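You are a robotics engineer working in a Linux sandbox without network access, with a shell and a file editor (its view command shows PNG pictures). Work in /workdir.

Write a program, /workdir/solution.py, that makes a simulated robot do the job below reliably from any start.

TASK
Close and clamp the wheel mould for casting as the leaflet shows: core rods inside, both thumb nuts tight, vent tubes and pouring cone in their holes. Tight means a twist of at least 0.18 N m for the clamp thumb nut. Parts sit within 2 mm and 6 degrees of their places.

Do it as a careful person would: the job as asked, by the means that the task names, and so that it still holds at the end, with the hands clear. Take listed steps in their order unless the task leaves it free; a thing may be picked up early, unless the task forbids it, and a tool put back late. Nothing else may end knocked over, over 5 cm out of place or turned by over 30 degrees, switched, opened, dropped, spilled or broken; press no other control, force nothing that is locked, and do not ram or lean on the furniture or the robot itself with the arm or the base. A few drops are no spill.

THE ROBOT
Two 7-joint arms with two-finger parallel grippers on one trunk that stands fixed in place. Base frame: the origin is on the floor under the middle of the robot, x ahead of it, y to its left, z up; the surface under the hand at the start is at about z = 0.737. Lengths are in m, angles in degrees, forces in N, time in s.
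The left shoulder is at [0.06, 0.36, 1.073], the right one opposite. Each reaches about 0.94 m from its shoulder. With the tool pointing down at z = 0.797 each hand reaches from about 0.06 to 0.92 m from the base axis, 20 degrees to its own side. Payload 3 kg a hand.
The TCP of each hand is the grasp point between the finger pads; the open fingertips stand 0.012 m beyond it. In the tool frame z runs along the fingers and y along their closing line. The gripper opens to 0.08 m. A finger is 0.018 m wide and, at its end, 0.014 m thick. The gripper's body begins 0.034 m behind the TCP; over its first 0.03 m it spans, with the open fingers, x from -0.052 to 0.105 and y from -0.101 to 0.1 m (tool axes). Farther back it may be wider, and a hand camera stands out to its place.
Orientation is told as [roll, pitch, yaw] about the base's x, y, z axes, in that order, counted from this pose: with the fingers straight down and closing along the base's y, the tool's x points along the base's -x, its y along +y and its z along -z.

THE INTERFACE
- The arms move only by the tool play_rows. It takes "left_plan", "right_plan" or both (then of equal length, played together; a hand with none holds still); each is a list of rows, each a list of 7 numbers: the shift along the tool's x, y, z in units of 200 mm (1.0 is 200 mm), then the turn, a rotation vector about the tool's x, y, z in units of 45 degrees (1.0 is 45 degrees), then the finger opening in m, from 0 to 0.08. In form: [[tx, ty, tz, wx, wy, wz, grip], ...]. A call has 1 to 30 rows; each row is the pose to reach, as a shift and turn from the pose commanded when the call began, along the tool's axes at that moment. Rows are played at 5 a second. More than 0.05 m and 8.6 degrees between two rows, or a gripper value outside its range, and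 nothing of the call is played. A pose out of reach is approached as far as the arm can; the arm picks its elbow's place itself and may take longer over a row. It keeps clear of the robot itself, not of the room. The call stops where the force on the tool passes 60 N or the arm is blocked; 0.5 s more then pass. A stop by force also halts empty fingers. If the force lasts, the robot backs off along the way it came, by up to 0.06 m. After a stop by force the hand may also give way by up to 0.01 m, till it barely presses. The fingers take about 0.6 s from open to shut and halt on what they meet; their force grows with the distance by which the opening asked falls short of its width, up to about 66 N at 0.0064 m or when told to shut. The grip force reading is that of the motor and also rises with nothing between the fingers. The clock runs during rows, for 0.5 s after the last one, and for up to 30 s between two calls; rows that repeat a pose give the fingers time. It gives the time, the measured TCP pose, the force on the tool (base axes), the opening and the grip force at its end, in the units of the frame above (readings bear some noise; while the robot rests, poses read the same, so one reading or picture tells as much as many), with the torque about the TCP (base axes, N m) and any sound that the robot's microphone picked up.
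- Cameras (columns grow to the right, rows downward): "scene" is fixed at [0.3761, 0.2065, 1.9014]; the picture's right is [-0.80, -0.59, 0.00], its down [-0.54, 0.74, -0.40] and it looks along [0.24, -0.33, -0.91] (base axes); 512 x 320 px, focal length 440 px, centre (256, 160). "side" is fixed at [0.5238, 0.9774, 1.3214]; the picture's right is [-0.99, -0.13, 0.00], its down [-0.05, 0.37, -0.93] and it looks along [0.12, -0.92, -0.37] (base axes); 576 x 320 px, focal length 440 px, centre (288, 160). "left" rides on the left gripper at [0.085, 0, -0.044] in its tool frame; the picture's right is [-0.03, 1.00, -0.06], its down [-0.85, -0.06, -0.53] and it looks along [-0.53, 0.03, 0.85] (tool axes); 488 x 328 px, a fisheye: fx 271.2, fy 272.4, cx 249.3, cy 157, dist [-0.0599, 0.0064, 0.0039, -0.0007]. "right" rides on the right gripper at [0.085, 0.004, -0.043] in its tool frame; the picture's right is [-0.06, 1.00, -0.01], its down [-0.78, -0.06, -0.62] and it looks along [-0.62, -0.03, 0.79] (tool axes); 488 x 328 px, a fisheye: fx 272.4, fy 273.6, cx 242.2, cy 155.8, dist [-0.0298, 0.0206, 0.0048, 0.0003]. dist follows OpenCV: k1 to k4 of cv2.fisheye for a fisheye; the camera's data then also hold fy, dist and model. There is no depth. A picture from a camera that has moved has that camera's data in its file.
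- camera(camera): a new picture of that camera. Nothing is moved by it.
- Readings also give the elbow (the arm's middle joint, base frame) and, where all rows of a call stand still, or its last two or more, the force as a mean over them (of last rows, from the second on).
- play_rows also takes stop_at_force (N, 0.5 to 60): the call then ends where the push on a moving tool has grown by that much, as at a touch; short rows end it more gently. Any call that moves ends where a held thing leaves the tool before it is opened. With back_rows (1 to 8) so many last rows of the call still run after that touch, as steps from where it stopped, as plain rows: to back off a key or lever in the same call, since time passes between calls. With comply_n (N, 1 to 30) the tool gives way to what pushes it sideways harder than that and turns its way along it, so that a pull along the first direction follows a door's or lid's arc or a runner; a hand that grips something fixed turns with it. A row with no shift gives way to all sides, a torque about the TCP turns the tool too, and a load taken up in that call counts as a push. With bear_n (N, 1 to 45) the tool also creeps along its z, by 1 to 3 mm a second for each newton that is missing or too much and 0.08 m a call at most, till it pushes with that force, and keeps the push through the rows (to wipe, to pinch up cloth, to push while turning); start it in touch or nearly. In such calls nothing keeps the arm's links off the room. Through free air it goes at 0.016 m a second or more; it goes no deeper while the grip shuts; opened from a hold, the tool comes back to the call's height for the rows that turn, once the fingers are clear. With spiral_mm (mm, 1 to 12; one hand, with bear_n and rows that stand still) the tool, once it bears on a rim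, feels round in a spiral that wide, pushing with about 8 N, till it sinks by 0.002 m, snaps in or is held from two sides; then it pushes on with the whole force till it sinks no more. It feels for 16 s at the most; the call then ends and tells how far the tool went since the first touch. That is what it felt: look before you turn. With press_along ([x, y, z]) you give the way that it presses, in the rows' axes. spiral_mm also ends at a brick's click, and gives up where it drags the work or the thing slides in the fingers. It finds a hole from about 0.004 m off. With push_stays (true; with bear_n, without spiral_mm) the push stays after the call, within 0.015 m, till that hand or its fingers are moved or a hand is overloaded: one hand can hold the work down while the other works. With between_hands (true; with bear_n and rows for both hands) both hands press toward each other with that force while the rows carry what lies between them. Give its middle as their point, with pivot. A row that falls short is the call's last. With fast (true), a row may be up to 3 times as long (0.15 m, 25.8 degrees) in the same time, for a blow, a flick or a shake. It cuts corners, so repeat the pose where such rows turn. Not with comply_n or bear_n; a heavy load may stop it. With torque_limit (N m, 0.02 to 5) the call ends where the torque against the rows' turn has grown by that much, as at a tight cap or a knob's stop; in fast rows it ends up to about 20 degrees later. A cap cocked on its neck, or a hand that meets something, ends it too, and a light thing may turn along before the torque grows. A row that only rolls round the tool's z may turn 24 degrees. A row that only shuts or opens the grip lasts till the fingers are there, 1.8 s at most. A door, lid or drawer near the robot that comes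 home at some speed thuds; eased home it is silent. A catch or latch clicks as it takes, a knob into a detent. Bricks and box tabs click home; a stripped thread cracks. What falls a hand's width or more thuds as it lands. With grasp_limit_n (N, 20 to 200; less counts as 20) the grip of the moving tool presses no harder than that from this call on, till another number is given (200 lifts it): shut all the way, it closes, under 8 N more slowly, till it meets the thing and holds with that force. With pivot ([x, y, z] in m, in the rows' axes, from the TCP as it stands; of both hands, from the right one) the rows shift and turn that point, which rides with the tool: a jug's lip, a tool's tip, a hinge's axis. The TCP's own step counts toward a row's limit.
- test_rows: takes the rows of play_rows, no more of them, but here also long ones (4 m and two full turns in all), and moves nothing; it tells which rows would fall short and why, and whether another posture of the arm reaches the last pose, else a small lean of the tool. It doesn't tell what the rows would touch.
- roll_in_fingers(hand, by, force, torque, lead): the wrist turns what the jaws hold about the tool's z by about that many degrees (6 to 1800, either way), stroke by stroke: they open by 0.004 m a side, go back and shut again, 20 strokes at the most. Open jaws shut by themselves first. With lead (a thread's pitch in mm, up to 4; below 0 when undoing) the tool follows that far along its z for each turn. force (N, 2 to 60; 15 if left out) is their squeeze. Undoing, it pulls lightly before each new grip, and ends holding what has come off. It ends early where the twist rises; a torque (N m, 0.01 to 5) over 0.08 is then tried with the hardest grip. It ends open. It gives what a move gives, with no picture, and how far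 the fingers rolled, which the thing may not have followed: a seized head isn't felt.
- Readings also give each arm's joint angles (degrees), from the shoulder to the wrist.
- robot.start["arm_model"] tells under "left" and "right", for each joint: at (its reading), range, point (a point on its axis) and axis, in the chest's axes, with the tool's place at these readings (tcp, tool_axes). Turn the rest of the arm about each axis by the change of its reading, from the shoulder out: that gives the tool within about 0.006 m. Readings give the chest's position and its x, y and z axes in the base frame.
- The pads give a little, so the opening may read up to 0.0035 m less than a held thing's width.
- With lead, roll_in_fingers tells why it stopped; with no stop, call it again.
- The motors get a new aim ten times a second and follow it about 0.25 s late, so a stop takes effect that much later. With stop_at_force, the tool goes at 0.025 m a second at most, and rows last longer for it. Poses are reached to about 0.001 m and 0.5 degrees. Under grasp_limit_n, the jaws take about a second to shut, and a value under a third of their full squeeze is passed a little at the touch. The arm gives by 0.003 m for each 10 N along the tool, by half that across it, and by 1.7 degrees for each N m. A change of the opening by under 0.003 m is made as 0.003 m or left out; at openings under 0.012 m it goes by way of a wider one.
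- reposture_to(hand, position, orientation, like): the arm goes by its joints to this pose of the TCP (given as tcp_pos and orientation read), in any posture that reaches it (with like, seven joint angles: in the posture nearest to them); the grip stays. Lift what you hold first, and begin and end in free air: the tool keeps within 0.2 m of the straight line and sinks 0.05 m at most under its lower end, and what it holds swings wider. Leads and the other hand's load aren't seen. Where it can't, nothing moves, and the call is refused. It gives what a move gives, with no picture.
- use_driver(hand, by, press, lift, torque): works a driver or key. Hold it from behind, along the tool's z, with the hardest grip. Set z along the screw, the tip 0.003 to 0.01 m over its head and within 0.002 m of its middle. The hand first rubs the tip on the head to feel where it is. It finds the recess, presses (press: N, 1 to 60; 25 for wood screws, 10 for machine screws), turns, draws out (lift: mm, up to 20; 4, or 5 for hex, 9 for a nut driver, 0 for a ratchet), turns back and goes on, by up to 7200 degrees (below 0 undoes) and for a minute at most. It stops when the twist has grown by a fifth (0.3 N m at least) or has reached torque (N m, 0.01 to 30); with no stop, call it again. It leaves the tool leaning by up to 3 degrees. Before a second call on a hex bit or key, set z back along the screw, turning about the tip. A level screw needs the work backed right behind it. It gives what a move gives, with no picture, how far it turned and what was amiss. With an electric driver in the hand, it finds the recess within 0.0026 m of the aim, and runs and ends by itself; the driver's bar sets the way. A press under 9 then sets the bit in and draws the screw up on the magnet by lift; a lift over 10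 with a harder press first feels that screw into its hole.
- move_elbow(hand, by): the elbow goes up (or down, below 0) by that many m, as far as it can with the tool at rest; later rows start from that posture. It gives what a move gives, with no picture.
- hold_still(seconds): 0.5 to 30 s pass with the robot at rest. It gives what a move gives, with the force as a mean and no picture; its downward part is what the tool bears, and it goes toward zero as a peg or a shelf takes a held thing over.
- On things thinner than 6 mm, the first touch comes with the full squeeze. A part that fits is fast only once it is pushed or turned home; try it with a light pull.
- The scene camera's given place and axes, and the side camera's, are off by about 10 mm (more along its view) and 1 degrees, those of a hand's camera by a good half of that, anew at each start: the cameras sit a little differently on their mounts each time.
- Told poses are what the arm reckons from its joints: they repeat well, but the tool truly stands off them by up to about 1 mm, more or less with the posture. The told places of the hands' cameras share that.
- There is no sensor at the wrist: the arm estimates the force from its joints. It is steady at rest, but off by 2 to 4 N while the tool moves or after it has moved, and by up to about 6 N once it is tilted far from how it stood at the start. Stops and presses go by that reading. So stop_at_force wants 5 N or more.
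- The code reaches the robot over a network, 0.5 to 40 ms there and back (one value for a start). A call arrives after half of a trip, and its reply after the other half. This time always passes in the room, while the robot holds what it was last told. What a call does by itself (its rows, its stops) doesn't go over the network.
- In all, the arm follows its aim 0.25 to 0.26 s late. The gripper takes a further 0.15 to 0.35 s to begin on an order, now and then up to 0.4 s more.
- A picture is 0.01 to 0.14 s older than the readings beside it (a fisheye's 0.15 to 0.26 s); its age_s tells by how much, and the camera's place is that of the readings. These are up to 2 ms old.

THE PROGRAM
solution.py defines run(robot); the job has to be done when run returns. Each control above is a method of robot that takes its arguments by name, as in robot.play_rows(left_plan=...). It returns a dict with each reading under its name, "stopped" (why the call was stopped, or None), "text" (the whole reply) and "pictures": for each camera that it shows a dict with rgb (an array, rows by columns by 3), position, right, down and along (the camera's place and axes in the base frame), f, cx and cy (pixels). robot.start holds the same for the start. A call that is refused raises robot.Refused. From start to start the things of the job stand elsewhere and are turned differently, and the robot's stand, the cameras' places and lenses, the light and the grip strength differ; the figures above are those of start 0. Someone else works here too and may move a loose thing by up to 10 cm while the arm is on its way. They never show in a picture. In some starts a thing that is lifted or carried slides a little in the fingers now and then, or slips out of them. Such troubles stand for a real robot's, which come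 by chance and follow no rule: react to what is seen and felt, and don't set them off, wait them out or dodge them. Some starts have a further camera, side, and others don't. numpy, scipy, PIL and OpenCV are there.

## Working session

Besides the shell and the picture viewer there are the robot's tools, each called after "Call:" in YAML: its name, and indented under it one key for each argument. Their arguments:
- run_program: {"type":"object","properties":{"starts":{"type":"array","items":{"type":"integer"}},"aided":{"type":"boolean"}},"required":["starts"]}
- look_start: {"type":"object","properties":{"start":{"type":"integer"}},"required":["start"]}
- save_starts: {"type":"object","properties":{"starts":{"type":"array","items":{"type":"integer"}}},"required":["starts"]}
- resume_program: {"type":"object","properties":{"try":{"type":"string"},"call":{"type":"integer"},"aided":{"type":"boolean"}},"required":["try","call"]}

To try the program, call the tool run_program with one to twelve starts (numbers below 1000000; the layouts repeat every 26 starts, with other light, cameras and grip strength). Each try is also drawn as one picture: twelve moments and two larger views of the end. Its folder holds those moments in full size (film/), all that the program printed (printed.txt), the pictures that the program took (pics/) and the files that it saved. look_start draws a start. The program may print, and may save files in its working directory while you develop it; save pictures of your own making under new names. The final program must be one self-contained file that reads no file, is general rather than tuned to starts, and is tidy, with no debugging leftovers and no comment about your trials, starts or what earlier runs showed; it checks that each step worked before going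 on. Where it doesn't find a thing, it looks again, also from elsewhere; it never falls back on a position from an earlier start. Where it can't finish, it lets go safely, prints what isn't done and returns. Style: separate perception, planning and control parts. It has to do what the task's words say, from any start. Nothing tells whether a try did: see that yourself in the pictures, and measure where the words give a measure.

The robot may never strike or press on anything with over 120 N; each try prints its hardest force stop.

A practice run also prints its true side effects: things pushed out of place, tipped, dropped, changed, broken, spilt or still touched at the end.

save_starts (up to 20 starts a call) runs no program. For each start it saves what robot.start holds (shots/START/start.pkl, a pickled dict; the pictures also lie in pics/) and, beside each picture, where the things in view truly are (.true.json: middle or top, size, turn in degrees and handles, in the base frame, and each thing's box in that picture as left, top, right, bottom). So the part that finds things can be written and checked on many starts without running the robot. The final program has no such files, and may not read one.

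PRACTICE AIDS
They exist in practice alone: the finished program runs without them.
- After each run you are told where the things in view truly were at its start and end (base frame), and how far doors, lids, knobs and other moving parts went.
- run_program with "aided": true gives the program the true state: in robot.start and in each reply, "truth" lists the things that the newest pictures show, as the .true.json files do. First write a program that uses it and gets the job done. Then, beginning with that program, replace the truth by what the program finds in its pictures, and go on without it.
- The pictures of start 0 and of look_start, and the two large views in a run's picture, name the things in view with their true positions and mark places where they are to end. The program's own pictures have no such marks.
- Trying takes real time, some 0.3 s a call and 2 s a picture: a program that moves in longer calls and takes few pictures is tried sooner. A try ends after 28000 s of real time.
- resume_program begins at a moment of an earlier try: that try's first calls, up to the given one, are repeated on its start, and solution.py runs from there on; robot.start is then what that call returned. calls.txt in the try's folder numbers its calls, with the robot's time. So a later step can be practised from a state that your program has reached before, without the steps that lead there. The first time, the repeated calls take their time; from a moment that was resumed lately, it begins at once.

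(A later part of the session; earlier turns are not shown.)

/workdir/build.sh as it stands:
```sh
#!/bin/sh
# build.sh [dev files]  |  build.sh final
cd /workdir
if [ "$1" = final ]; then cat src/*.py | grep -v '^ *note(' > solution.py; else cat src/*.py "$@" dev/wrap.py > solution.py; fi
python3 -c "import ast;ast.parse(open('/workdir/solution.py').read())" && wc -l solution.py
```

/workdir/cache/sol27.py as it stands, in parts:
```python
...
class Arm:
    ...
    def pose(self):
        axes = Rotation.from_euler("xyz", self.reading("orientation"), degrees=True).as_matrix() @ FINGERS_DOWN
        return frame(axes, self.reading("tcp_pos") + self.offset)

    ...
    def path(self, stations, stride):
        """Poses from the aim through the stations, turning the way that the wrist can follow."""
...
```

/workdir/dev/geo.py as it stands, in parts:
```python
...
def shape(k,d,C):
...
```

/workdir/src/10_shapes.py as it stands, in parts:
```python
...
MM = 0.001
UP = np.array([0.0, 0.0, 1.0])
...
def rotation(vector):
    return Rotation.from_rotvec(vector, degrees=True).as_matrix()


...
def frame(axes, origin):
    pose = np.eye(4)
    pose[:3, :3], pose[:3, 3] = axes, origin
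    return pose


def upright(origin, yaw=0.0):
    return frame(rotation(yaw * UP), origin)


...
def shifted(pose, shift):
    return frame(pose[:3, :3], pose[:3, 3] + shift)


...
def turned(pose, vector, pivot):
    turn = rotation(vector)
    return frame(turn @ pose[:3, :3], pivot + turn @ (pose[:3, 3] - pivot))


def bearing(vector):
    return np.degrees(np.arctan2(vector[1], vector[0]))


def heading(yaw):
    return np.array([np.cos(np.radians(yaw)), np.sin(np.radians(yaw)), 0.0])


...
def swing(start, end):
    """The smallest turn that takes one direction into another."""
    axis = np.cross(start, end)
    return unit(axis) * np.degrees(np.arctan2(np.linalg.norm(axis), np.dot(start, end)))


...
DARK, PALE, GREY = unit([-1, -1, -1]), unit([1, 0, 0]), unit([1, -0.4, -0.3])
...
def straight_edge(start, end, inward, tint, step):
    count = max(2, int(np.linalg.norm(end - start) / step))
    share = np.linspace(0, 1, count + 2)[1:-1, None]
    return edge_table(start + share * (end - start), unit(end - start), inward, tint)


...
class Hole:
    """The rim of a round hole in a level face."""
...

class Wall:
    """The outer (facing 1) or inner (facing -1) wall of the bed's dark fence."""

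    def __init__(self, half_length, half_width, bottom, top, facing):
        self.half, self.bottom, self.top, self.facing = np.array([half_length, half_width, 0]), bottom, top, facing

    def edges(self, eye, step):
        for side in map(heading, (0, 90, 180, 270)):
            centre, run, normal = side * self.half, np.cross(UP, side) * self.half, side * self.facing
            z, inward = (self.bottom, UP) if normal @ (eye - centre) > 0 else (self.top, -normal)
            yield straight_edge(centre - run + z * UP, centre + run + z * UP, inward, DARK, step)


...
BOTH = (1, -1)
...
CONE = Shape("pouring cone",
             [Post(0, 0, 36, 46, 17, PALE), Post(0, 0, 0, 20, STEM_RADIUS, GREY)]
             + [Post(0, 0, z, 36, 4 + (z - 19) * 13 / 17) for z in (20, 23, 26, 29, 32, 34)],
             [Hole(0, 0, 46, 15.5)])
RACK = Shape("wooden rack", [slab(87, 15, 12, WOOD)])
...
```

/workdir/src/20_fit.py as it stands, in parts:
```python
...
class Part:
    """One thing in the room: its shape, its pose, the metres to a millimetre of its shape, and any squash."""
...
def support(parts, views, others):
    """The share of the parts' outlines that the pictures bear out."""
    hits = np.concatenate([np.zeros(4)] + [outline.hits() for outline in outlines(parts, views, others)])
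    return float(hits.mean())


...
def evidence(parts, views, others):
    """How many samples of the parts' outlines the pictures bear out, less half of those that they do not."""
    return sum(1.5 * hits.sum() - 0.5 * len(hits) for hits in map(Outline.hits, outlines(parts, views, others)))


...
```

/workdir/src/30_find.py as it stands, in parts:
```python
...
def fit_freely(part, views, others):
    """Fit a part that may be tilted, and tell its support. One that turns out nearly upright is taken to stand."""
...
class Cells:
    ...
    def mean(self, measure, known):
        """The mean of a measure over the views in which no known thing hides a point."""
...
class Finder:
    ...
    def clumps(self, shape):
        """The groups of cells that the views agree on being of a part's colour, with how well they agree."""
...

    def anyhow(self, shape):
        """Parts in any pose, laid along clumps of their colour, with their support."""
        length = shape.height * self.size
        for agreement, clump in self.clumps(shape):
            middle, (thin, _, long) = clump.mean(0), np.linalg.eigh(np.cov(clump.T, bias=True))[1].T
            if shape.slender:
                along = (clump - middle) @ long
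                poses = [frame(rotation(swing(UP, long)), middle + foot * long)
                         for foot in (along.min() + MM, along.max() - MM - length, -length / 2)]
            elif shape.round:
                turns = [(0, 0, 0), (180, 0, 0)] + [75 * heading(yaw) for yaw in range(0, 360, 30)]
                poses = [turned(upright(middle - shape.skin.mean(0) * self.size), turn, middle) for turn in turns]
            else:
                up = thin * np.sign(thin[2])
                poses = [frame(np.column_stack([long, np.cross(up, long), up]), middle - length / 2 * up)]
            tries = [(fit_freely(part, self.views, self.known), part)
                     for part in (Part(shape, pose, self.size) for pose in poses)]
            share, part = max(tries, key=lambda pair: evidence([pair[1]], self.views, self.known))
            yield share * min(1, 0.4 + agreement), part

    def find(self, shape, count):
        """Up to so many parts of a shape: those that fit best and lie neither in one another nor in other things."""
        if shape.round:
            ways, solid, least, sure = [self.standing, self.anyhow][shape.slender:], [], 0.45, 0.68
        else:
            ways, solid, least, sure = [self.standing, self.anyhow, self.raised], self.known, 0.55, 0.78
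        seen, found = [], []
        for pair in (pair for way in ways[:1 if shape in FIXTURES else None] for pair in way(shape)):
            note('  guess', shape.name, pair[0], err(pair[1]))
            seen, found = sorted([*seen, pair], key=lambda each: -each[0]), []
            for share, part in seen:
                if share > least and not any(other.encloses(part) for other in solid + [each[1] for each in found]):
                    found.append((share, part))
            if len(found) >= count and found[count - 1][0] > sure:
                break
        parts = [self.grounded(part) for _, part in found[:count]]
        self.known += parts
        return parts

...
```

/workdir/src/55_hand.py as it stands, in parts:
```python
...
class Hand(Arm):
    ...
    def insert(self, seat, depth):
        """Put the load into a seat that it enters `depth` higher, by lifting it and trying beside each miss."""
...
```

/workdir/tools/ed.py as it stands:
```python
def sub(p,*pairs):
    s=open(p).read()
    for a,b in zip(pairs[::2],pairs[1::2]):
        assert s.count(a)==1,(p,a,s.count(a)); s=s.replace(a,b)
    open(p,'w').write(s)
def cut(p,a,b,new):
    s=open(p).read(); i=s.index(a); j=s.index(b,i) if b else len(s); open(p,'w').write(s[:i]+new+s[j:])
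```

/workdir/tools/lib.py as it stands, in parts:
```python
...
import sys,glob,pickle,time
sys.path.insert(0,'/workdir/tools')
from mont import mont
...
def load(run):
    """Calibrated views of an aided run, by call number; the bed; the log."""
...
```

View /workdir/view/m.png

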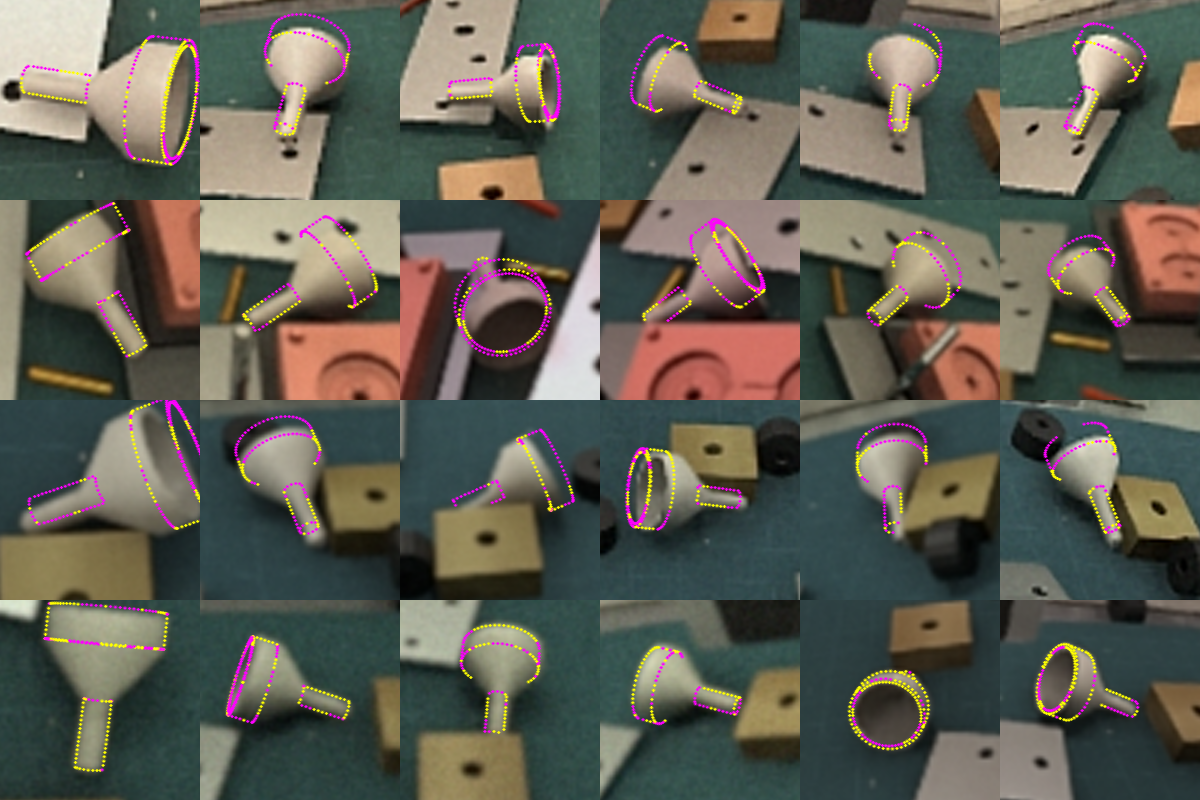

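```bash
cd /workdir && python3 - <<'EOF'
import sys; sys.path.insert(0,'/workdir/tools')
from ed import sub,cut
sub('src/10_shapes.py','''class Wall:''','''class Funnel:
    """The two slanted outlines of a cone that widens upward from its apex."""

    def __init__(self, apex, slope, bottom, top):
        self.apex, self.slope, self.rises = apex * UP, slope, np.array([bottom, top]) - apex

    def edges(self, eye, step):
        away = eye - self.apex
        cosine = self.slope * away[2] / (np.linalg.norm(away[:2]) + 1e-9)
        for sign in BOTH if abs(cosine) < 1 else ():
            out = heading(bearing(away) + sign * np.degrees(np.arccos(cosine)))
            yield straight_edge(*(self.apex + rise * (UP + self.slope * out) for rise in self.rises), -out, PALE, step)


class Wall:''',"[Hole(0, 0, 46, 15.5)])","[Hole(0, 0, 46, 15.5), Funnel(13.8, 13 / 17, 20, 36)])")
cut('src/30_find.py','    def anyhow(self','    def find(self','''    def best_fit(self, shape, poses):
        """Of the parts fitted from some poses, the one with the most evidence, and its support."""
        parts = [Part(shape, pose, self.size) for pose in poses]
        tries = [(fit_freely(part, self.views, self.known), part) for part in parts]
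        return max(tries, key=lambda pair: evidence([pair[1]], self.views, self.known))

    def anyhow(self, shape):
        """Parts in any pose, laid along clumps of their colour, with their support."""
        length = shape.height * self.size
        for agreement, clump in self.clumps(shape):
            middle, (thin, _, long) = clump.mean(0), np.linalg.eigh(np.cov(clump.T, bias=True))[1].T
            if shape.slender:
                along = (clump - middle) @ long
                poses = [frame(rotation(swing(UP, long)), middle + foot * long)
                         for foot in (along.min() + MM, along.max() - MM - length, -length / 2)]
            elif shape.round:
                turns = [(0, 0, 0), (180, 0, 0)] + [75 * heading(yaw) for yaw in range(0, 360, 30)]
                foot = middle - (0.75 if shape is CONE else 0.5) * length * UP
                poses = [turned(upright(foot), turn, middle) for turn in turns]
            else:
                up = thin * np.sign(thin[2])
                poses = [frame(np.column_stack([long, np.cross(up, long), up]), middle - length / 2 * up)]
            share, part = self.best_fit(shape, poses)
            if share > 0.25 and not shape.slender:
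                nudges = [np.zeros(3), *(4 * MM * part.pose[:3, :3].T), *(-4 * MM * part.pose[:3, :3].T)]
                share, part = self.best_fit(shape, [shifted(part.pose, nudge) for nudge in nudges])
            yield share * min(1, 0.4 + agreement), part

''')
EOF
python3 dev/t14.py "['24_104','24_111','24_120','24_129']"
```

```text
24_104 82 [(0.92, 961, [10.0, -5.0, 9.0]), (0.53, 478, [-4.0, 12.0, 27.0]), (0.48, 207, [25.0, -23.0, -9.0]), (0.47, 206, [18.0, 11.0, -15.0])]
   12 ['0.63/e2/t82', '0.28/e32/t0', '0.25/e44/t172', '0.21/e40/t75']
24_111 85 [(0.65, 1429, [0.0, -8.0, 10.0]), (0.53, 591, [-7.0, 72.0, -12.0]), (0.46, 419, [10.0, 20.0, -15.0]), (0.37, 1813, [-0.0, 46.0, 52.0])]
   11 ['0.60/e1/t85', '0.23/e38/t68', '0.15/e65/t76', '0.12/e77/t178']
24_120 70 [(0.89, 909, [12.0, 3.0, 8.0]), (0.46, 134, [-12.0, -1.0, 21.0]), (0.44, 358, [45.0, 190.0, -7.0]), (0.43, 96, [5.0, -14.0, 28.0])]
   11 ['0.75/e1/t70', '0.25/e201/t78', '0.20/e24/t78', '0.17/e36/t78']
24_129 70 [(0.83, 1271, [-0.0, 12.0, 7.0]), (0.53, 266, [14.0, -4.0, -14.0]), (0.48, 339, [-74.0, 102.0, 1.0]), (0.47, 991, [-23.0, 13.0, 25.0])]
   10 ['0.70/e2/t71', '0.21/e30/t66', '0.16/e136/t69', '0.15/e47/t176']
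```

View /workdir/view/m.png

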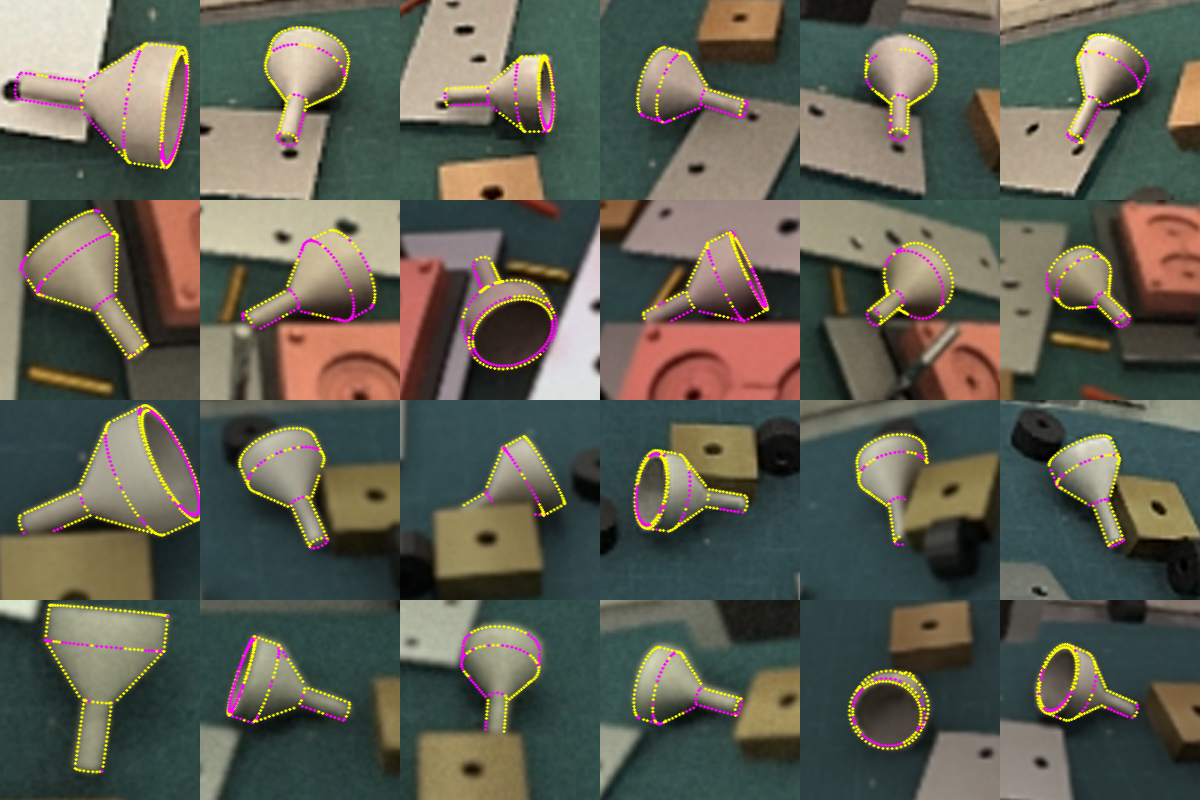

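```bash
cd /workdir && ./build.sh
```

```text
1845 solution.py
```

Call:
run_program:
  starts: [214,230,226,231,233,209,211,220]
  aided: true

```text
start 214: the program ran to its end; ended at 1685 s after 815 calls; force stops 0; side effects: none; picture: runs/028_start214/film.png
truly, at the start (base frame, m): pink mould half middle [0.574, 0.235, 0.763], turned -125.0 degrees; blue mould half middle [0.611, -0.143, 0.761], turned -61.0 degrees; pressure plate middle [0.68, 0.005, 0.756], turned -84.0 degrees; brass core rod middle [0.691, 0.264, 0.769], turned -172.0 degrees; vent tube middle [0.696, 0.175, 0.781], turned -94.0 degrees; brass core rod middle [0.673, 0.208, 0.767], turned -154.0 degrees; vent tube middle [0.699, 0.13, 0.781], turned 61.0 degrees; pouring cone middle [0.663, 0.145, 0.775], turned 98.0 degrees; clamp thumb nut middle [0.765, -0.183, 0.759], turned -110.0 degrees; clamp thumb nut middle [0.595, -0.308, 0.759], turned -63.0 degrees; clamp bed middle [0.598, 0.01, 0.782], turned -86.0 degrees; teal project board middle [0.642, 0.012, 0.755], turned -86.0 degrees; mould leaflet middle [0.915, 0.047, 0.876], turned -88.0 degrees
truly, at the end (base frame, m): pink mould half middle [0.658, -0.072, 0.772], turned 167.0 degrees; blue mould half middle [0.658, -0.072, 0.788], turned 167.0 degrees; pressure plate middle [0.659, -0.072, 0.801], turned 168.0 degrees; brass core rod middle [0.681, -0.077, 0.78], turned 63.0 degrees; vent tube middle [0.695, 0.154, 0.781], turned -95.0 degrees; brass core rod middle [0.635, -0.067, 0.78], turned 89.0 degrees; vent tube middle [0.697, 0.11, 0.781], turned 60.0 degrees; pouring cone middle [0.661, 0.125, 0.775], turned 97.0 degrees; clamp thumb nut middle [0.595, -0.058, 0.812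], turned 74.0 degrees; clamp thumb nut middle [0.722, -0.087, 0.812], turned -22.0 degrees
Setback: the thumb nut is not where it was.
Setback: the mould is not where it was.
Setback: the right arm was stopped on its way.
Setback: the right arm was stopped on its way.
Setback: the right arm was stopped on its way.
Setback: the right arm was stopped on its way.
Setback: the right arm was stopped on its way.
Setback: the right arm was stopped on its way.
Setback: the right arm was stopped on its way.
Not done: find the parts, tighten both thumb nuts, fit the vent tube, fit the vent tube, fit the pouring cone, check the finished mould.
cpu 110

start 230: the program ran to its end; ended at 3287 s after 2168 calls; force stops 0; side effects: none; picture: runs/028_start230/film.png
truly, at the start (base frame, m): pink mould half middle [0.701, 0.096, 0.75], turned 20.0 degrees; blue mould half middle [0.651, -0.274, 0.748], turned 159.0 degrees; pressure plate middle [0.743, -0.1, 0.744], turned 80.0 degrees; brass core rod middle [0.785, 0.128, 0.756], turned -62.0 degrees; vent tube middle [0.744, 0.048, 0.766], turned 20.0 degrees; brass core rod middle [0.778, 0.087, 0.756], turned -104.0 degrees; vent tube middle [0.764, 0.005, 0.767], turned -153.0 degrees; pouring cone middle [0.827, -0.111, 0.761], turned -99.0 degrees; clamp thumb nut middle [0.804, -0.055, 0.747], turned 36.0 degrees; clamp thumb nut middle [0.693, -0.458, 0.738], turned -35.0 degrees; clamp bed middle [0.645, -0.083, 0.768], turned -100.0 degrees; teal project board middle [0.687, -0.09, 0.743], turned -100.0 degrees
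truly, at the end (base frame, m): pink mould half middle [0.641, -0.082, 0.759], turned -104.0 degrees; blue mould half middle [0.641, -0.081, 0.774], turned -104.0 degrees; pressure plate middle [0.64, -0.082, 0.786], turned 76.0 degrees; vent tube middle [0.744, 0.048, 0.766], turned 20.0 degrees; vent tube middle [0.764, 0.005, 0.767], turned -153.0 degrees; pouring cone middle [0.827, -0.111, 0.761], turned -99.0 degrees; clamp thumb nut middle [0.656, -0.023, 0.797], turned 27.0 degrees; clamp thumb nut middle [0.626, -0.141, 0.796], turned 23.0 degrees
Setback: there is no room to take the thumb nut.
Setback: there is no room to take the thumb nut.
Setback: there is no room to take the thumb nut.
Setback: there is no room to take the thumb nut.
Setback: the right arm was stopped on its way.
Setback: the right arm was stopped on its way.
Setback: a thumb nut does not get tight.
Setback: a thumb nut does not get tight.
Setback: a thumb nut does not get tight.
Setback: the right arm was stopped on its way.
Setback: a thumb nut does not get tight.
Setback: a thumb nut does not get tight.
Setback: a thumb nut does not get tight.
Setback: a thumb nut does not get tight.
Not done: find the parts, tighten both thumb nuts, fit the vent tube, fit the vent tube, fit the pouring cone, check the finished mould.
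cpu 298

start 226: the program ran to its end; ended at 1066 s after 610 calls; force stops 0; side effects: none; picture: runs/028_start226/film.png
truly, at the start (base frame, m): pink mould half middle [0.683, -0.165, 0.755], turned 34.0 degrees; blue mould half middle [0.578, 0.147, 0.753], turned -63.0 degrees; pressure plate middle [0.79, -0.021, 0.749], turned 102.0 degrees; brass core rod middle [0.712, 0.235, 0.759], turned 173.0 degrees; vent tube middle [0.751, 0.147, 0.773], turned -72.0 degrees; brass core rod middle [0.744, 0.19, 0.761], turned 119.0 degrees; vent tube middle [0.758, 0.103, 0.773], turned -160.0 degrees; pouring cone middle [0.865, -0.113, 0.767], turned -130.0 degrees; clamp thumb nut middle [0.845, -0.215, 0.751], turned 13.0 degrees; clamp thumb nut middle [0.816, -0.266, 0.751], turned -121.0 degrees; clamp bed middle [0.671, -0.025, 0.774], turned -80.0 degrees; teal project board middle [0.715, -0.017, 0.748], turned -80.0 degrees
truly, at the end (base frame, m): pink mould half middle [0.668, -0.028, 0.765], turned 98.0 degrees; blue mould half middle [0.668, -0.028, 0.781], turned -82.0 degrees; pressure plate middle [0.668, -0.028, 0.793], turned 98.0 degrees; vent tube middle [0.682, -0.052, 0.806], turned -108.0 degrees; vent tube middle [0.654, -0.003, 0.806], turned 173.0 degrees; pouring cone middle [0.668, -0.028, 0.802], turned -76.0 degrees; clamp thumb nut middle [0.677, -0.091, 0.804], turned -62.0 degrees; clamp thumb nut middle [0.659, 0.036, 0.804], turned -149.0 degrees
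The mould is closed and clamped, with its tubes and cone in.
cpu 46

start 231: the program ran to its end; ended at 1171 s after 645 calls; force stops 0; side effects: none; picture: runs/028_start231/film.png
truly, at the start (base frame, m): pink mould half middle [0.628, 0.199, 0.75], turned -86.0 degrees; blue mould half middle [0.649, -0.194, 0.749], turned 120.0 degrees; pressure plate middle [0.779, -0.038, 0.744], turned 87.0 degrees; brass core rod middle [0.811, 0.194, 0.756], turned -53.0 degrees; vent tube middle [0.802, 0.108, 0.768], turned 20.0 degrees; brass core rod middle [0.784, 0.156, 0.754], turned 13.0 degrees; vent tube middle [0.798, 0.065, 0.768], turned -133.0 degrees; pouring cone middle [0.86, -0.002, 0.762], turned -175.0 degrees; clamp thumb nut middle [0.827, -0.175, 0.747], turned -142.0 degrees; clamp thumb nut middle [0.672, -0.318, 0.747], turned 87.0 degrees; clamp bed middle [0.682, -0.034, 0.769], turned -96.0 degrees; teal project board middle [0.725, -0.039, 0.743], turned -96.0 degrees
truly, at the end (base frame, m): pink mould half middle [0.684, -0.037, 0.76], turned -100.0 degrees; blue mould half middle [0.684, -0.038, 0.775], turned 80.0 degrees; pressure plate middle [0.684, -0.038, 0.788], turned 80.0 degrees; brass core rod middle [0.68, -0.06, 0.767], turned -83.0 degrees; vent tube middle [0.678, -0.011, 0.801], turned -57.0 degrees; brass core rod middle [0.688, -0.015, 0.767], turned -6.0 degrees; vent tube middle [0.69, -0.065, 0.801], turned -173.0 degrees; pouring cone middle [0.684, -0.038, 0.796], turned -130.0 degrees; clamp thumb nut middle [0.673, -0.1, 0.798], turned -73.0 degrees; clamp thumb nut middle [0.695, 0.025, 0.798], turned -110.0 degrees
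Setback: the pressure plate slipped out of the fingers.
Setback: the right arm was stopped on its way.
Setback: the right arm was stopped on its way.
The mould is closed and clamped, with its tubes and cone in.
cpu 72

start 233: the program ran to its end; ended at 1097 s after 647 calls; force stops 0; side effects: none; picture: runs/028_start233/film.png
truly, at the start (base frame, m): pink mould half middle [0.702, 0.164, 0.751], turned -177.0 degrees; blue mould half middle [0.747, -0.239, 0.75], turned 112.0 degrees; pressure plate middle [0.807, -0.065, 0.745], turned -93.0 degrees; brass core rod middle [0.773, 0.16, 0.757], turned 20.0 degrees; vent tube middle [0.789, 0.077, 0.769], turned -93.0 degrees; brass core rod middle [0.766, 0.098, 0.755], turned -76.0 degrees; vent tube middle [0.796, 0.035, 0.769], turned 113.0 degrees; pouring cone middle [0.88, -0.197, 0.763], turned 126.0 degrees; clamp thumb nut middle [0.816, -0.264, 0.748], turned -6.0 degrees; clamp thumb nut middle [0.821, -0.401, 0.748], turned -12.0 degrees
truly, at the end (base frame, m): pink mould half middle [0.714, -0.09, 0.761], turned 100.0 degrees; blue mould half middle [0.714, -0.09, 0.776], turned 100.0 degrees; pressure plate middle [0.714, -0.091, 0.788], turned -80.0 degrees; brass core rod middle [0.718, -0.113, 0.768], turned 10.0 degrees; vent tube middle [0.699, -0.067, 0.801], turned -109.0 degrees; brass core rod middle [0.71, -0.068, 0.768], turned -92.0 degrees; vent tube middle [0.729, -0.113, 0.801], turned 101.0 degrees; pouring cone middle [0.714, -0.09, 0.797], turned -153.0 degrees; clamp thumb nut middle [0.703, -0.029, 0.799], turned 93.0 degrees; clamp thumb nut middle [0.725, -0.152, 0.798], turned -100.0 degrees
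The mould is closed and clamped, with its tubes and cone in.
cpu 42

start 209: the program ran to its end; ended at 17 s after 30 calls; force stops 8, the hardest at 81 N; side effects: none; picture: runs/028_start209/film.png
truly, at the start (base frame, m): pink mould half middle [0.623, -0.046, 0.751], turned 101.0 degrees; blue mould half middle [0.559, 0.358, 0.75], turned -107.0 degrees; pressure plate middle [0.711, 0.125, 0.745], turned -86.0 degrees; brass core rod middle [0.711, 0.377, 0.757], turned -13.0 degrees; vent tube middle [0.717, 0.293, 0.769], turned -118.0 degrees; vent tube middle [0.721, 0.251, 0.769], turned 61.0 degrees; pouring cone middle [0.676, -0.02, 0.763], turned 54.0 degrees; clamp thumb nut middle [0.774, 0.008, 0.748], turned 156.0 degrees; clamp thumb nut middle [0.658, -0.17, 0.748], turned 85.0 degrees; clamp bed middle [0.627, 0.136, 0.77], turned -85.0 degrees; teal project board middle [0.669, 0.14, 0.745], turned -85.0 degrees
truly, at the end (base frame, m): pink mould half middle [0.623, -0.046, 0.751], turned 101.0 degrees; blue mould half middle [0.559, 0.358, 0.75], turned -107.0 degrees; pressure plate middle [0.711, 0.125, 0.745], turned -86.0 degrees; brass core rod middle [0.711, 0.377, 0.757], turned -13.0 degrees; vent tube middle [0.717, 0.293, 0.769], turned -118.0 degrees; brass core rod middle [0.714, 0.335, 0.757], turned 72.0 degrees; vent tube middle [0.721, 0.251, 0.769], turned 61.0 degrees; pouring cone middle [0.676, -0.02, 0.763], turned 54.0 degrees; clamp thumb nut middle [0.774, 0.008, 0.748], turned 156.0 degrees; clamp thumb nut middle [0.658, -0.17, 0.748], turned 85.0 degrees
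Setback: the right arm was stopped on its way.
Setback: the right arm was stopped on its way.
Setback: the right arm was stopped on its way.
Setback: the right arm was stopped on its way.
Setback: the right arm was stopped on its way.
Setback: the right arm was stopped on its way.
Setback: the right arm was stopped on its way.
Setback: the right arm was stopped on its way.
Not done: find the clamp bed, find the parts, fit the pink mould half, fit the core rod, fit the core rod, fit the blue mould half, fit the pressure plate, fit the thumb nut, run the thumb nut down, fit the thumb nut, run the thumb nut down, tighten both thumb nuts, fit the vent tube, fit the vent tube, fit the pouring cone, check the finished mould.
cpu 1

start 211: the program ran to its end; ended at 15 s after 30 calls; force stops 8, the hardest at 94 N; side effects: none; picture: runs/028_start211/film.png
truly, at the start (base frame, m): pink mould half middle [0.606, 0.299, 0.759], turned -6.0 degrees; blue mould half middle [0.604, -0.117, 0.757], turned 64.0 degrees; pressure plate middle [0.737, 0.053, 0.753], turned 82.0 degrees; brass core rod middle [0.702, 0.332, 0.763], turned 73.0 degrees; vent tube middle [0.704, 0.244, 0.776], turned 13.0 degrees; brass core rod middle [0.723, 0.279, 0.765], turned 151.0 degrees; vent tube middle [0.723, 0.191, 0.778], turned 54.0 degrees; pouring cone middle [0.648, -0.044, 0.771], turned 165.0 degrees; clamp thumb nut middle [0.778, -0.01, 0.755], turned -96.0 degrees; clamp thumb nut middle [0.765, -0.163, 0.755], turned 101.0 degrees; clamp bed middle [0.615, 0.078, 0.778], turned -90.0 degrees; teal project board middle [0.659, 0.078, 0.752], turned -90.0 degrees
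truly, at the end (base frame, m): pink mould half middle [0.606, 0.299, 0.759], turned -6.0 degrees; blue mould half middle [0.604, -0.117, 0.757], turned 64.0 degrees; pressure plate middle [0.737, 0.053, 0.753], turned 82.0 degrees; brass core rod middle [0.702, 0.332, 0.763], turned 73.0 degrees; vent tube middle [0.704, 0.244, 0.776], turned 13.0 degrees; brass core rod middle [0.723, 0.279, 0.765], turned 151.0 degrees; vent tube middle [0.723, 0.191, 0.778], turned 54.0 degrees; pouring cone middle [0.648, -0.044, 0.771], turned 165.0 degrees; clamp thumb nut middle [0.778, -0.01, 0.755], turned -96.0 degrees; clamp thumb nut middle [0.765, -0.163, 0.755], turned 101.0 degrees
Setback: the right arm was stopped on its way.
Setback: the right arm was stopped on its way.
Setback: the right arm was stopped on its way.
Setback: the right arm was stopped on its way.
Setback: the right arm was stopped on its way.
Setback: the right arm was stopped on its way.
Setback: the right arm was stopped on its way.
Setback: the right arm was stopped on its way.
Not done: find the clamp bed, find the parts, fit the pink mould half, fit the core rod, fit the core rod, fit the blue mould half, fit the pressure plate, fit the thumb nut, run the thumb nut down, fit the thumb nut, run the thumb nut down, tighten both thumb nuts, fit the vent tube, fit the vent tube, fit the pouring cone, check the finished mould.
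cpu 1

start 220: the program ran to its end; ended at 1134 s after 559 calls; force stops 2, the hardest at 60 N; side effects: none; picture: runs/028_start220/film.png
truly, at the start (base frame, m): pink mould half middle [0.653, -0.157, 0.758], turned 23.0 degrees; blue mould half middle [0.684, 0.208, 0.756], turned -70.0 degrees; pressure plate middle [0.757, -0.011, 0.751], turned 83.0 degrees; brass core rod middle [0.782, 0.254, 0.762], turned -150.0 degrees; vent tube middle [0.779, 0.137, 0.776], turned -92.0 degrees; brass core rod middle [0.782, 0.182, 0.764], turned -156.0 degrees; vent tube middle [0.775, 0.093, 0.776], turned -66.0 degrees; pouring cone middle [0.8, -0.239, 0.77], turned 140.0 degrees; clamp thumb nut middle [0.819, 0.072, 0.754], turned -43.0 degrees; clamp thumb nut middle [0.703, -0.332, 0.754], turned -117.0 degrees; clamp bed middle [0.658, -0.012, 0.777], turned -94.0 degrees; teal project board middle [0.702, -0.016, 0.75], turned -94.0 degrees; mould leaflet middle [0.977, -0.005, 0.871], turned -95.0 degrees
truly, at the end (base frame, m): pink mould half middle [0.711, -0.034, 0.768], turned 35.0 degrees; blue mould half middle [0.711, -0.034, 0.784], turned -146.0 degrees; pressure plate middle [0.711, -0.034, 0.796], turned 35.0 degrees; brass core rod middle [0.692, -0.047, 0.775], turned 122.0 degrees; vent tube middle [0.779, 0.137, 0.776], turned -92.0 degrees; brass core rod middle [0.731, -0.02, 0.775], turned 149.0 degrees; vent tube middle [0.775, 0.093, 0.776], turned -66.0 degrees; pouring cone middle [0.8, -0.239, 0.77], turned 140.0 degrees; clamp thumb nut middle [0.657, -0.071, 0.807], turned -166.0 degrees; clamp thumb nut middle [0.765, 0.004, 0.807], turned -139.0 degrees
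Setback: the mould is not where it was.
Setback: the left arm was stopped on its way.
Setback: the left arm was stopped on its way.
Setback: the left arm was stopped on its way.
Setback: the left arm was stopped on its way.
Setback: the right arm was stopped on its way.
Setback: the left arm was stopped on its way.
Setback: the right arm was stopped on its way.
Not done: find the parts, tighten both thumb nuts, fit the vent tube, fit the vent tube, fit the pouring cone, check the finished mould.
cpu 96
```

```bash
cd /workdir; for s in 209 211; do head -4 runs/028_start$s/notes.txt | cut -c1-300; done; for s in 214 230 231 220; do echo == $s; grep -n '!\|SETBACK' runs/028_start$s/notes.txt | grep -v 'torque grew' | cut -c1-260 | head -12; done; python3 - <<'EOF'
import pickle
for s in (209,211):
    L=pickle.load(open(f'runs/028_start{s}/log.pkl','rb'))
    for i in (0,4,8): r=L[i][2]; print(i,r['right_tcp_pos'],r['right_orientation'],r['right_contact_force'],r['right_joint angles'],r['right_elbow'],r['left_tcp_pos'])
EOF
```

```text
   [4] ! play_rows stopped in row 13 (right hand): the force on the tool passed its limit at 76 N ; 
[4 t=4] SETBACK the right arm was stopped on its way
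   [8] ! play_rows stopped in row 3 (right hand): the force on the tool passed its limit at 77 N ; 
[8 t=5] SETBACK the right arm was stopped on its way
   [4] ! play_rows stopped in row 12 (right hand): the force on the tool passed its limit at 61 N ; 
[4 t=3] SETBACK the right arm was stopped on its way
   [8] ! play_rows stopped in row 4 (right hand): the force on the tool passed its limit at 91 N ; 
[8 t=5] SETBACK the right arm was stopped on its way
== 214
100:[305 t=559] SETBACK the thumb nut is not where it was
142:[434 t=808] SETBACK the mould is not where it was
160:   [505] ! play_rows right hand out of reach, approached as far as the arm can: row 6 (row 6: the arm is stretched; short by 0.005 m and 2.0 degrees)
161:[505 t=953] SETBACK the right arm was stopped on its way
175:   [556] ! play_rows right hand out of reach, approached as far as the arm can: row 6 (row 6: the arm is stretched; short by 0.004 m and 2.0 degrees)
176:[556 t=1074] SETBACK the right arm was stopped on its way
189:   [607] ! play_rows right hand out of reach, approached as far as the arm can: row 6 (row 6: the arm is stretched; short by 0.005 m and 2.0 degrees)
190:[607 t=1195] SETBACK the right arm was stopped on its way
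203:   [658] ! play_rows right hand out of reach, approached as far as the arm can: row 6 (row 6: the arm is stretched; short by 0.004 m and 2.0 degrees)
204:[658 t=1316] SETBACK the right arm was stopped on its way
217:   [709] ! play_rows right hand out of reach, approached as far as the arm can: row 6 (row 6: the arm is stretched; short by 0.004 m and 2.0 degrees)
218:[709 t=1435] SETBACK the right arm was stopped on its way
== 230
111:[300 t=550] SETBACK there is no room to take the thumb nut
131:[317 t=588] SETBACK there is no room to take the thumb nut
151:[335 t=656] SETBACK there is no room to take the thumb nut
171:[353 t=725] SETBACK there is no room to take the thumb nut
172:   [354] ! play_rows the right forearm leant on something, up to 36 N | stopped in row 8 (right hand): the arm was blocked; 
173:[354 t=758] SETBACK the right arm was stopped on its way
174:   [355] ! play_rows the right forearm leant on something, up to 22 N | stopped in row 4 (right hand): the arm was blocked; 
175:[355 t=759] SETBACK the right arm was stopped on its way
176:   [356] ! play_rows the right forearm leant on something, up to 16 N
177:   [358] ! play_rows the right forearm leant on something, up to 14 N
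178:   [360] ! play_rows the right forearm leant on something, up to 32 N
179:   [362] ! play_rows the right forearm leant on something, up to 18 N
== 231
69:   [189] ! play_rows stopped in row 8 (right hand): the held thing left the tool; 
70:[189 t=342] SETBACK the pressure plate slipped out of the fingers
171:   [420] ! play_rows the right forearm leant on something, up to 33 N | stopped in row 16 (right hand): the arm was blocked; 
172:[420 t=788] SETBACK the right arm was stopped on its way
173:   [421] ! play_rows the right forearm leant on something, up to 42 N | stopped in row 4 (right hand): the arm was blocked; 
174:[421 t=789] SETBACK the right arm was stopped on its way
175:   [422] ! play_rows the right forearm leant on something, up to 5 N
176:   [424] ! play_rows the right forearm leant on something, up to 6 N
177:   [426] ! play_rows the right forearm leant on something, up to 21 N
178:   [428] ! play_rows the right forearm leant on something, up to 11 N
179:   [430] ! play_rows the right forearm leant on something, up to 18 N
180:   [431] ! play_rows the right forearm leant on something, up to 14 N
== 220
127:[388 t=715] SETBACK the mould is not where it was
137:   [417] ! play_rows left hand out of reach, approached as far as the arm can: row 5 (row 5: the arm is stretched; short by 0.016 m and 7.0 degrees)
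138:[417 t=789] SETBACK the left arm was stopped on its way
146:   [443] ! play_rows left hand out of reach, approached as far as the arm can: row 5 (row 5: the arm is stretched; short by 0.016 m and 7.0 degrees)
147:[443 t=850] SETBACK the left arm was stopped on its way
155:   [469] ! play_rows left hand out of reach, approached as far as the arm can: row 5 (row 5: the arm is stretched; short by 0.016 m and 7.0 degrees)
156:[469 t=912] SETBACK the left arm was stopped on its way
164:   [495] ! play_rows left hand out of reach, approached as far as the arm can: row 5 (row 5: the arm is stretched; short by 0.016 m and 7.0 degrees)
165:[495 t=975] SETBACK the left arm was stopped on its way
172:   [515] ! play_rows stopped in row 12 (right hand): the force on the tool passed its limit at 60 N ; 
173:[515 t=1025] SETBACK the right arm was stopped on its way
181:   [539] ! play_rows left hand out of reach, approached as far as the arm can: row 5 (row 5: the arm is stretched; short by 0.016 m and 7.0 degrees)
0 [0.5419, -0.1128, 1.063] [0.0, 0.0, 0.0] [0.0, 0.0, 0.0] [19.2, -0.5, 7.9, 120.4, 0.1, 60.1, 27.0] [0.131, -0.3229, 1.39] [0.5072, 0.3209, 1.042]
4 [0.466, -0.4111, 1.0048] [-2.3, -0.1, 2.7] [-1.7, 4.8, 1.4] [3.4, -19.3, -9.9, 149.7, -7.2, 49.2, -3.9] [0.033, -0.376, 1.3981] [0.5073, 0.321, 1.0419]
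8 [0.464, -0.4121, 1.0021] [-3.5, 0.0, 3.9] [-1.6, 4.4, 1.6] [3.0, -19.4, -9.4, 150.3, -8.8, 48.7, -4.0] [0.0319, -0.375, 1.398] [0.5072, 0.3213, 1.0419]
0 [0.6025, -0.1601, 1.0663] [0.0, 0.0, 0.0] [0.0, 0.0, 0.0] [15.2, 5.5, 5.2, 112.4, -0.6, 62.2, 20.6] [0.1659, -0.3243, 1.3801] [0.5327, 0.3033, 1.0918]
4 [0.4728, -0.4534, 1.0012] [0.0, -0.1, 0.1] [-3.0, 4.5, -0.5] [-0.6, -16.4, -12.2, 147.3, -4.4, 48.7, -9.4] [0.0479, -0.3768, 1.399] [0.5326, 0.3038, 1.0917]
8 [0.4678, -0.456, 0.9976] [-3.5, 0.0, 3.3] [-0.7, 5.3, 1.1] [-1.4, -17.1, -11.0, 148.8, -8.9, 47.4, -9.3] [0.044, -0.3749, 1.399] [0.5333, 0.3043, 1.0921]
```

View /workdir/runs/028_start211/film.png

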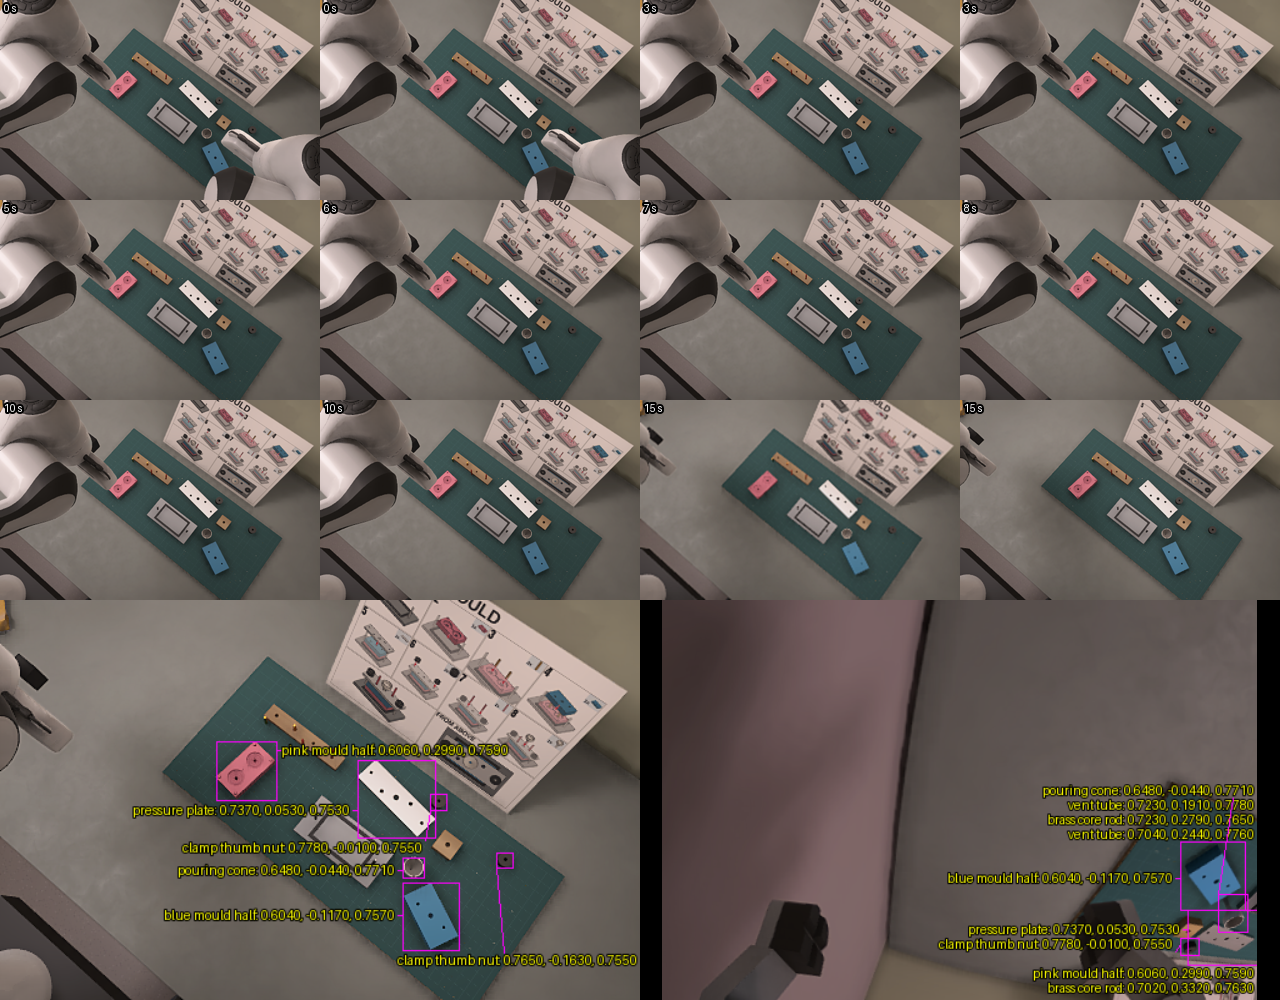

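```bash
cd /workdir && for d in runs/021* runs/024_start104 runs/024_start129 runs/026* runs/027* runs/028*; do echo $d $(stat -c %y $d/solution.py | cut -c12-19) $(stat -c %y $d/film.png | cut -c12-19) $(ls -t $d/pics/*.png | tail -1 | xargs stat -c %y | cut -c12-19) $(ls -t $d/pics/*.png | head -1 | xargs stat -c %y | cut -c12-19) $(ls $d/pics/*.png | wc -l); done; head -5 runs/028_start226/calls.txt; nproc; uptime
```

```text
runs/021_start2 04:45:00 00:00:00 00:00:00 00:00:00 133
runs/021_start4 04:45:03 00:00:00 00:00:00 00:00:00 128
runs/021_start6 04:45:02 00:00:00 00:00:00 00:00:00 84
runs/021_start8 04:45:03 00:00:00 00:00:00 00:00:00 124
runs/024_start104 05:32:04 00:00:00 00:00:00 00:00:00 71
runs/024_start129 05:31:08 00:00:00 00:00:00 00:00:00 69
runs/026_start126 06:43:06 00:00:00 00:00:00 00:00:00 10
runs/027_start126 06:44:50 00:00:00 00:00:00 00:00:00 177
runs/028_start209 07:22:47 00:00:00 00:00:00 00:00:00 25
runs/028_start211 07:23:15 00:00:00 00:00:00 00:00:00 25
runs/028_start214 07:23:19 00:00:00 00:00:00 00:00:00 195
runs/028_start220 07:22:50 00:00:00 00:00:00 00:00:00 167
runs/028_start226 07:23:18 00:00:00 00:00:00 00:00:00 131
runs/028_start230 07:22:52 00:00:00 00:00:00 00:00:00 205
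runs/028_start231 07:23:21 00:00:00 00:00:00 00:00:00 142
runs/028_start233 07:22:46 00:00:00 00:00:00 00:00:00 127
1 0.0 s camera
2 0.0 s camera
3 0.1 s camera
4 3.7 s play_rows
5 7.4 s play_rows
2
 11:32:12 up 10:33,  0 users,  load average: 0.00, 0.00, 0.00
```

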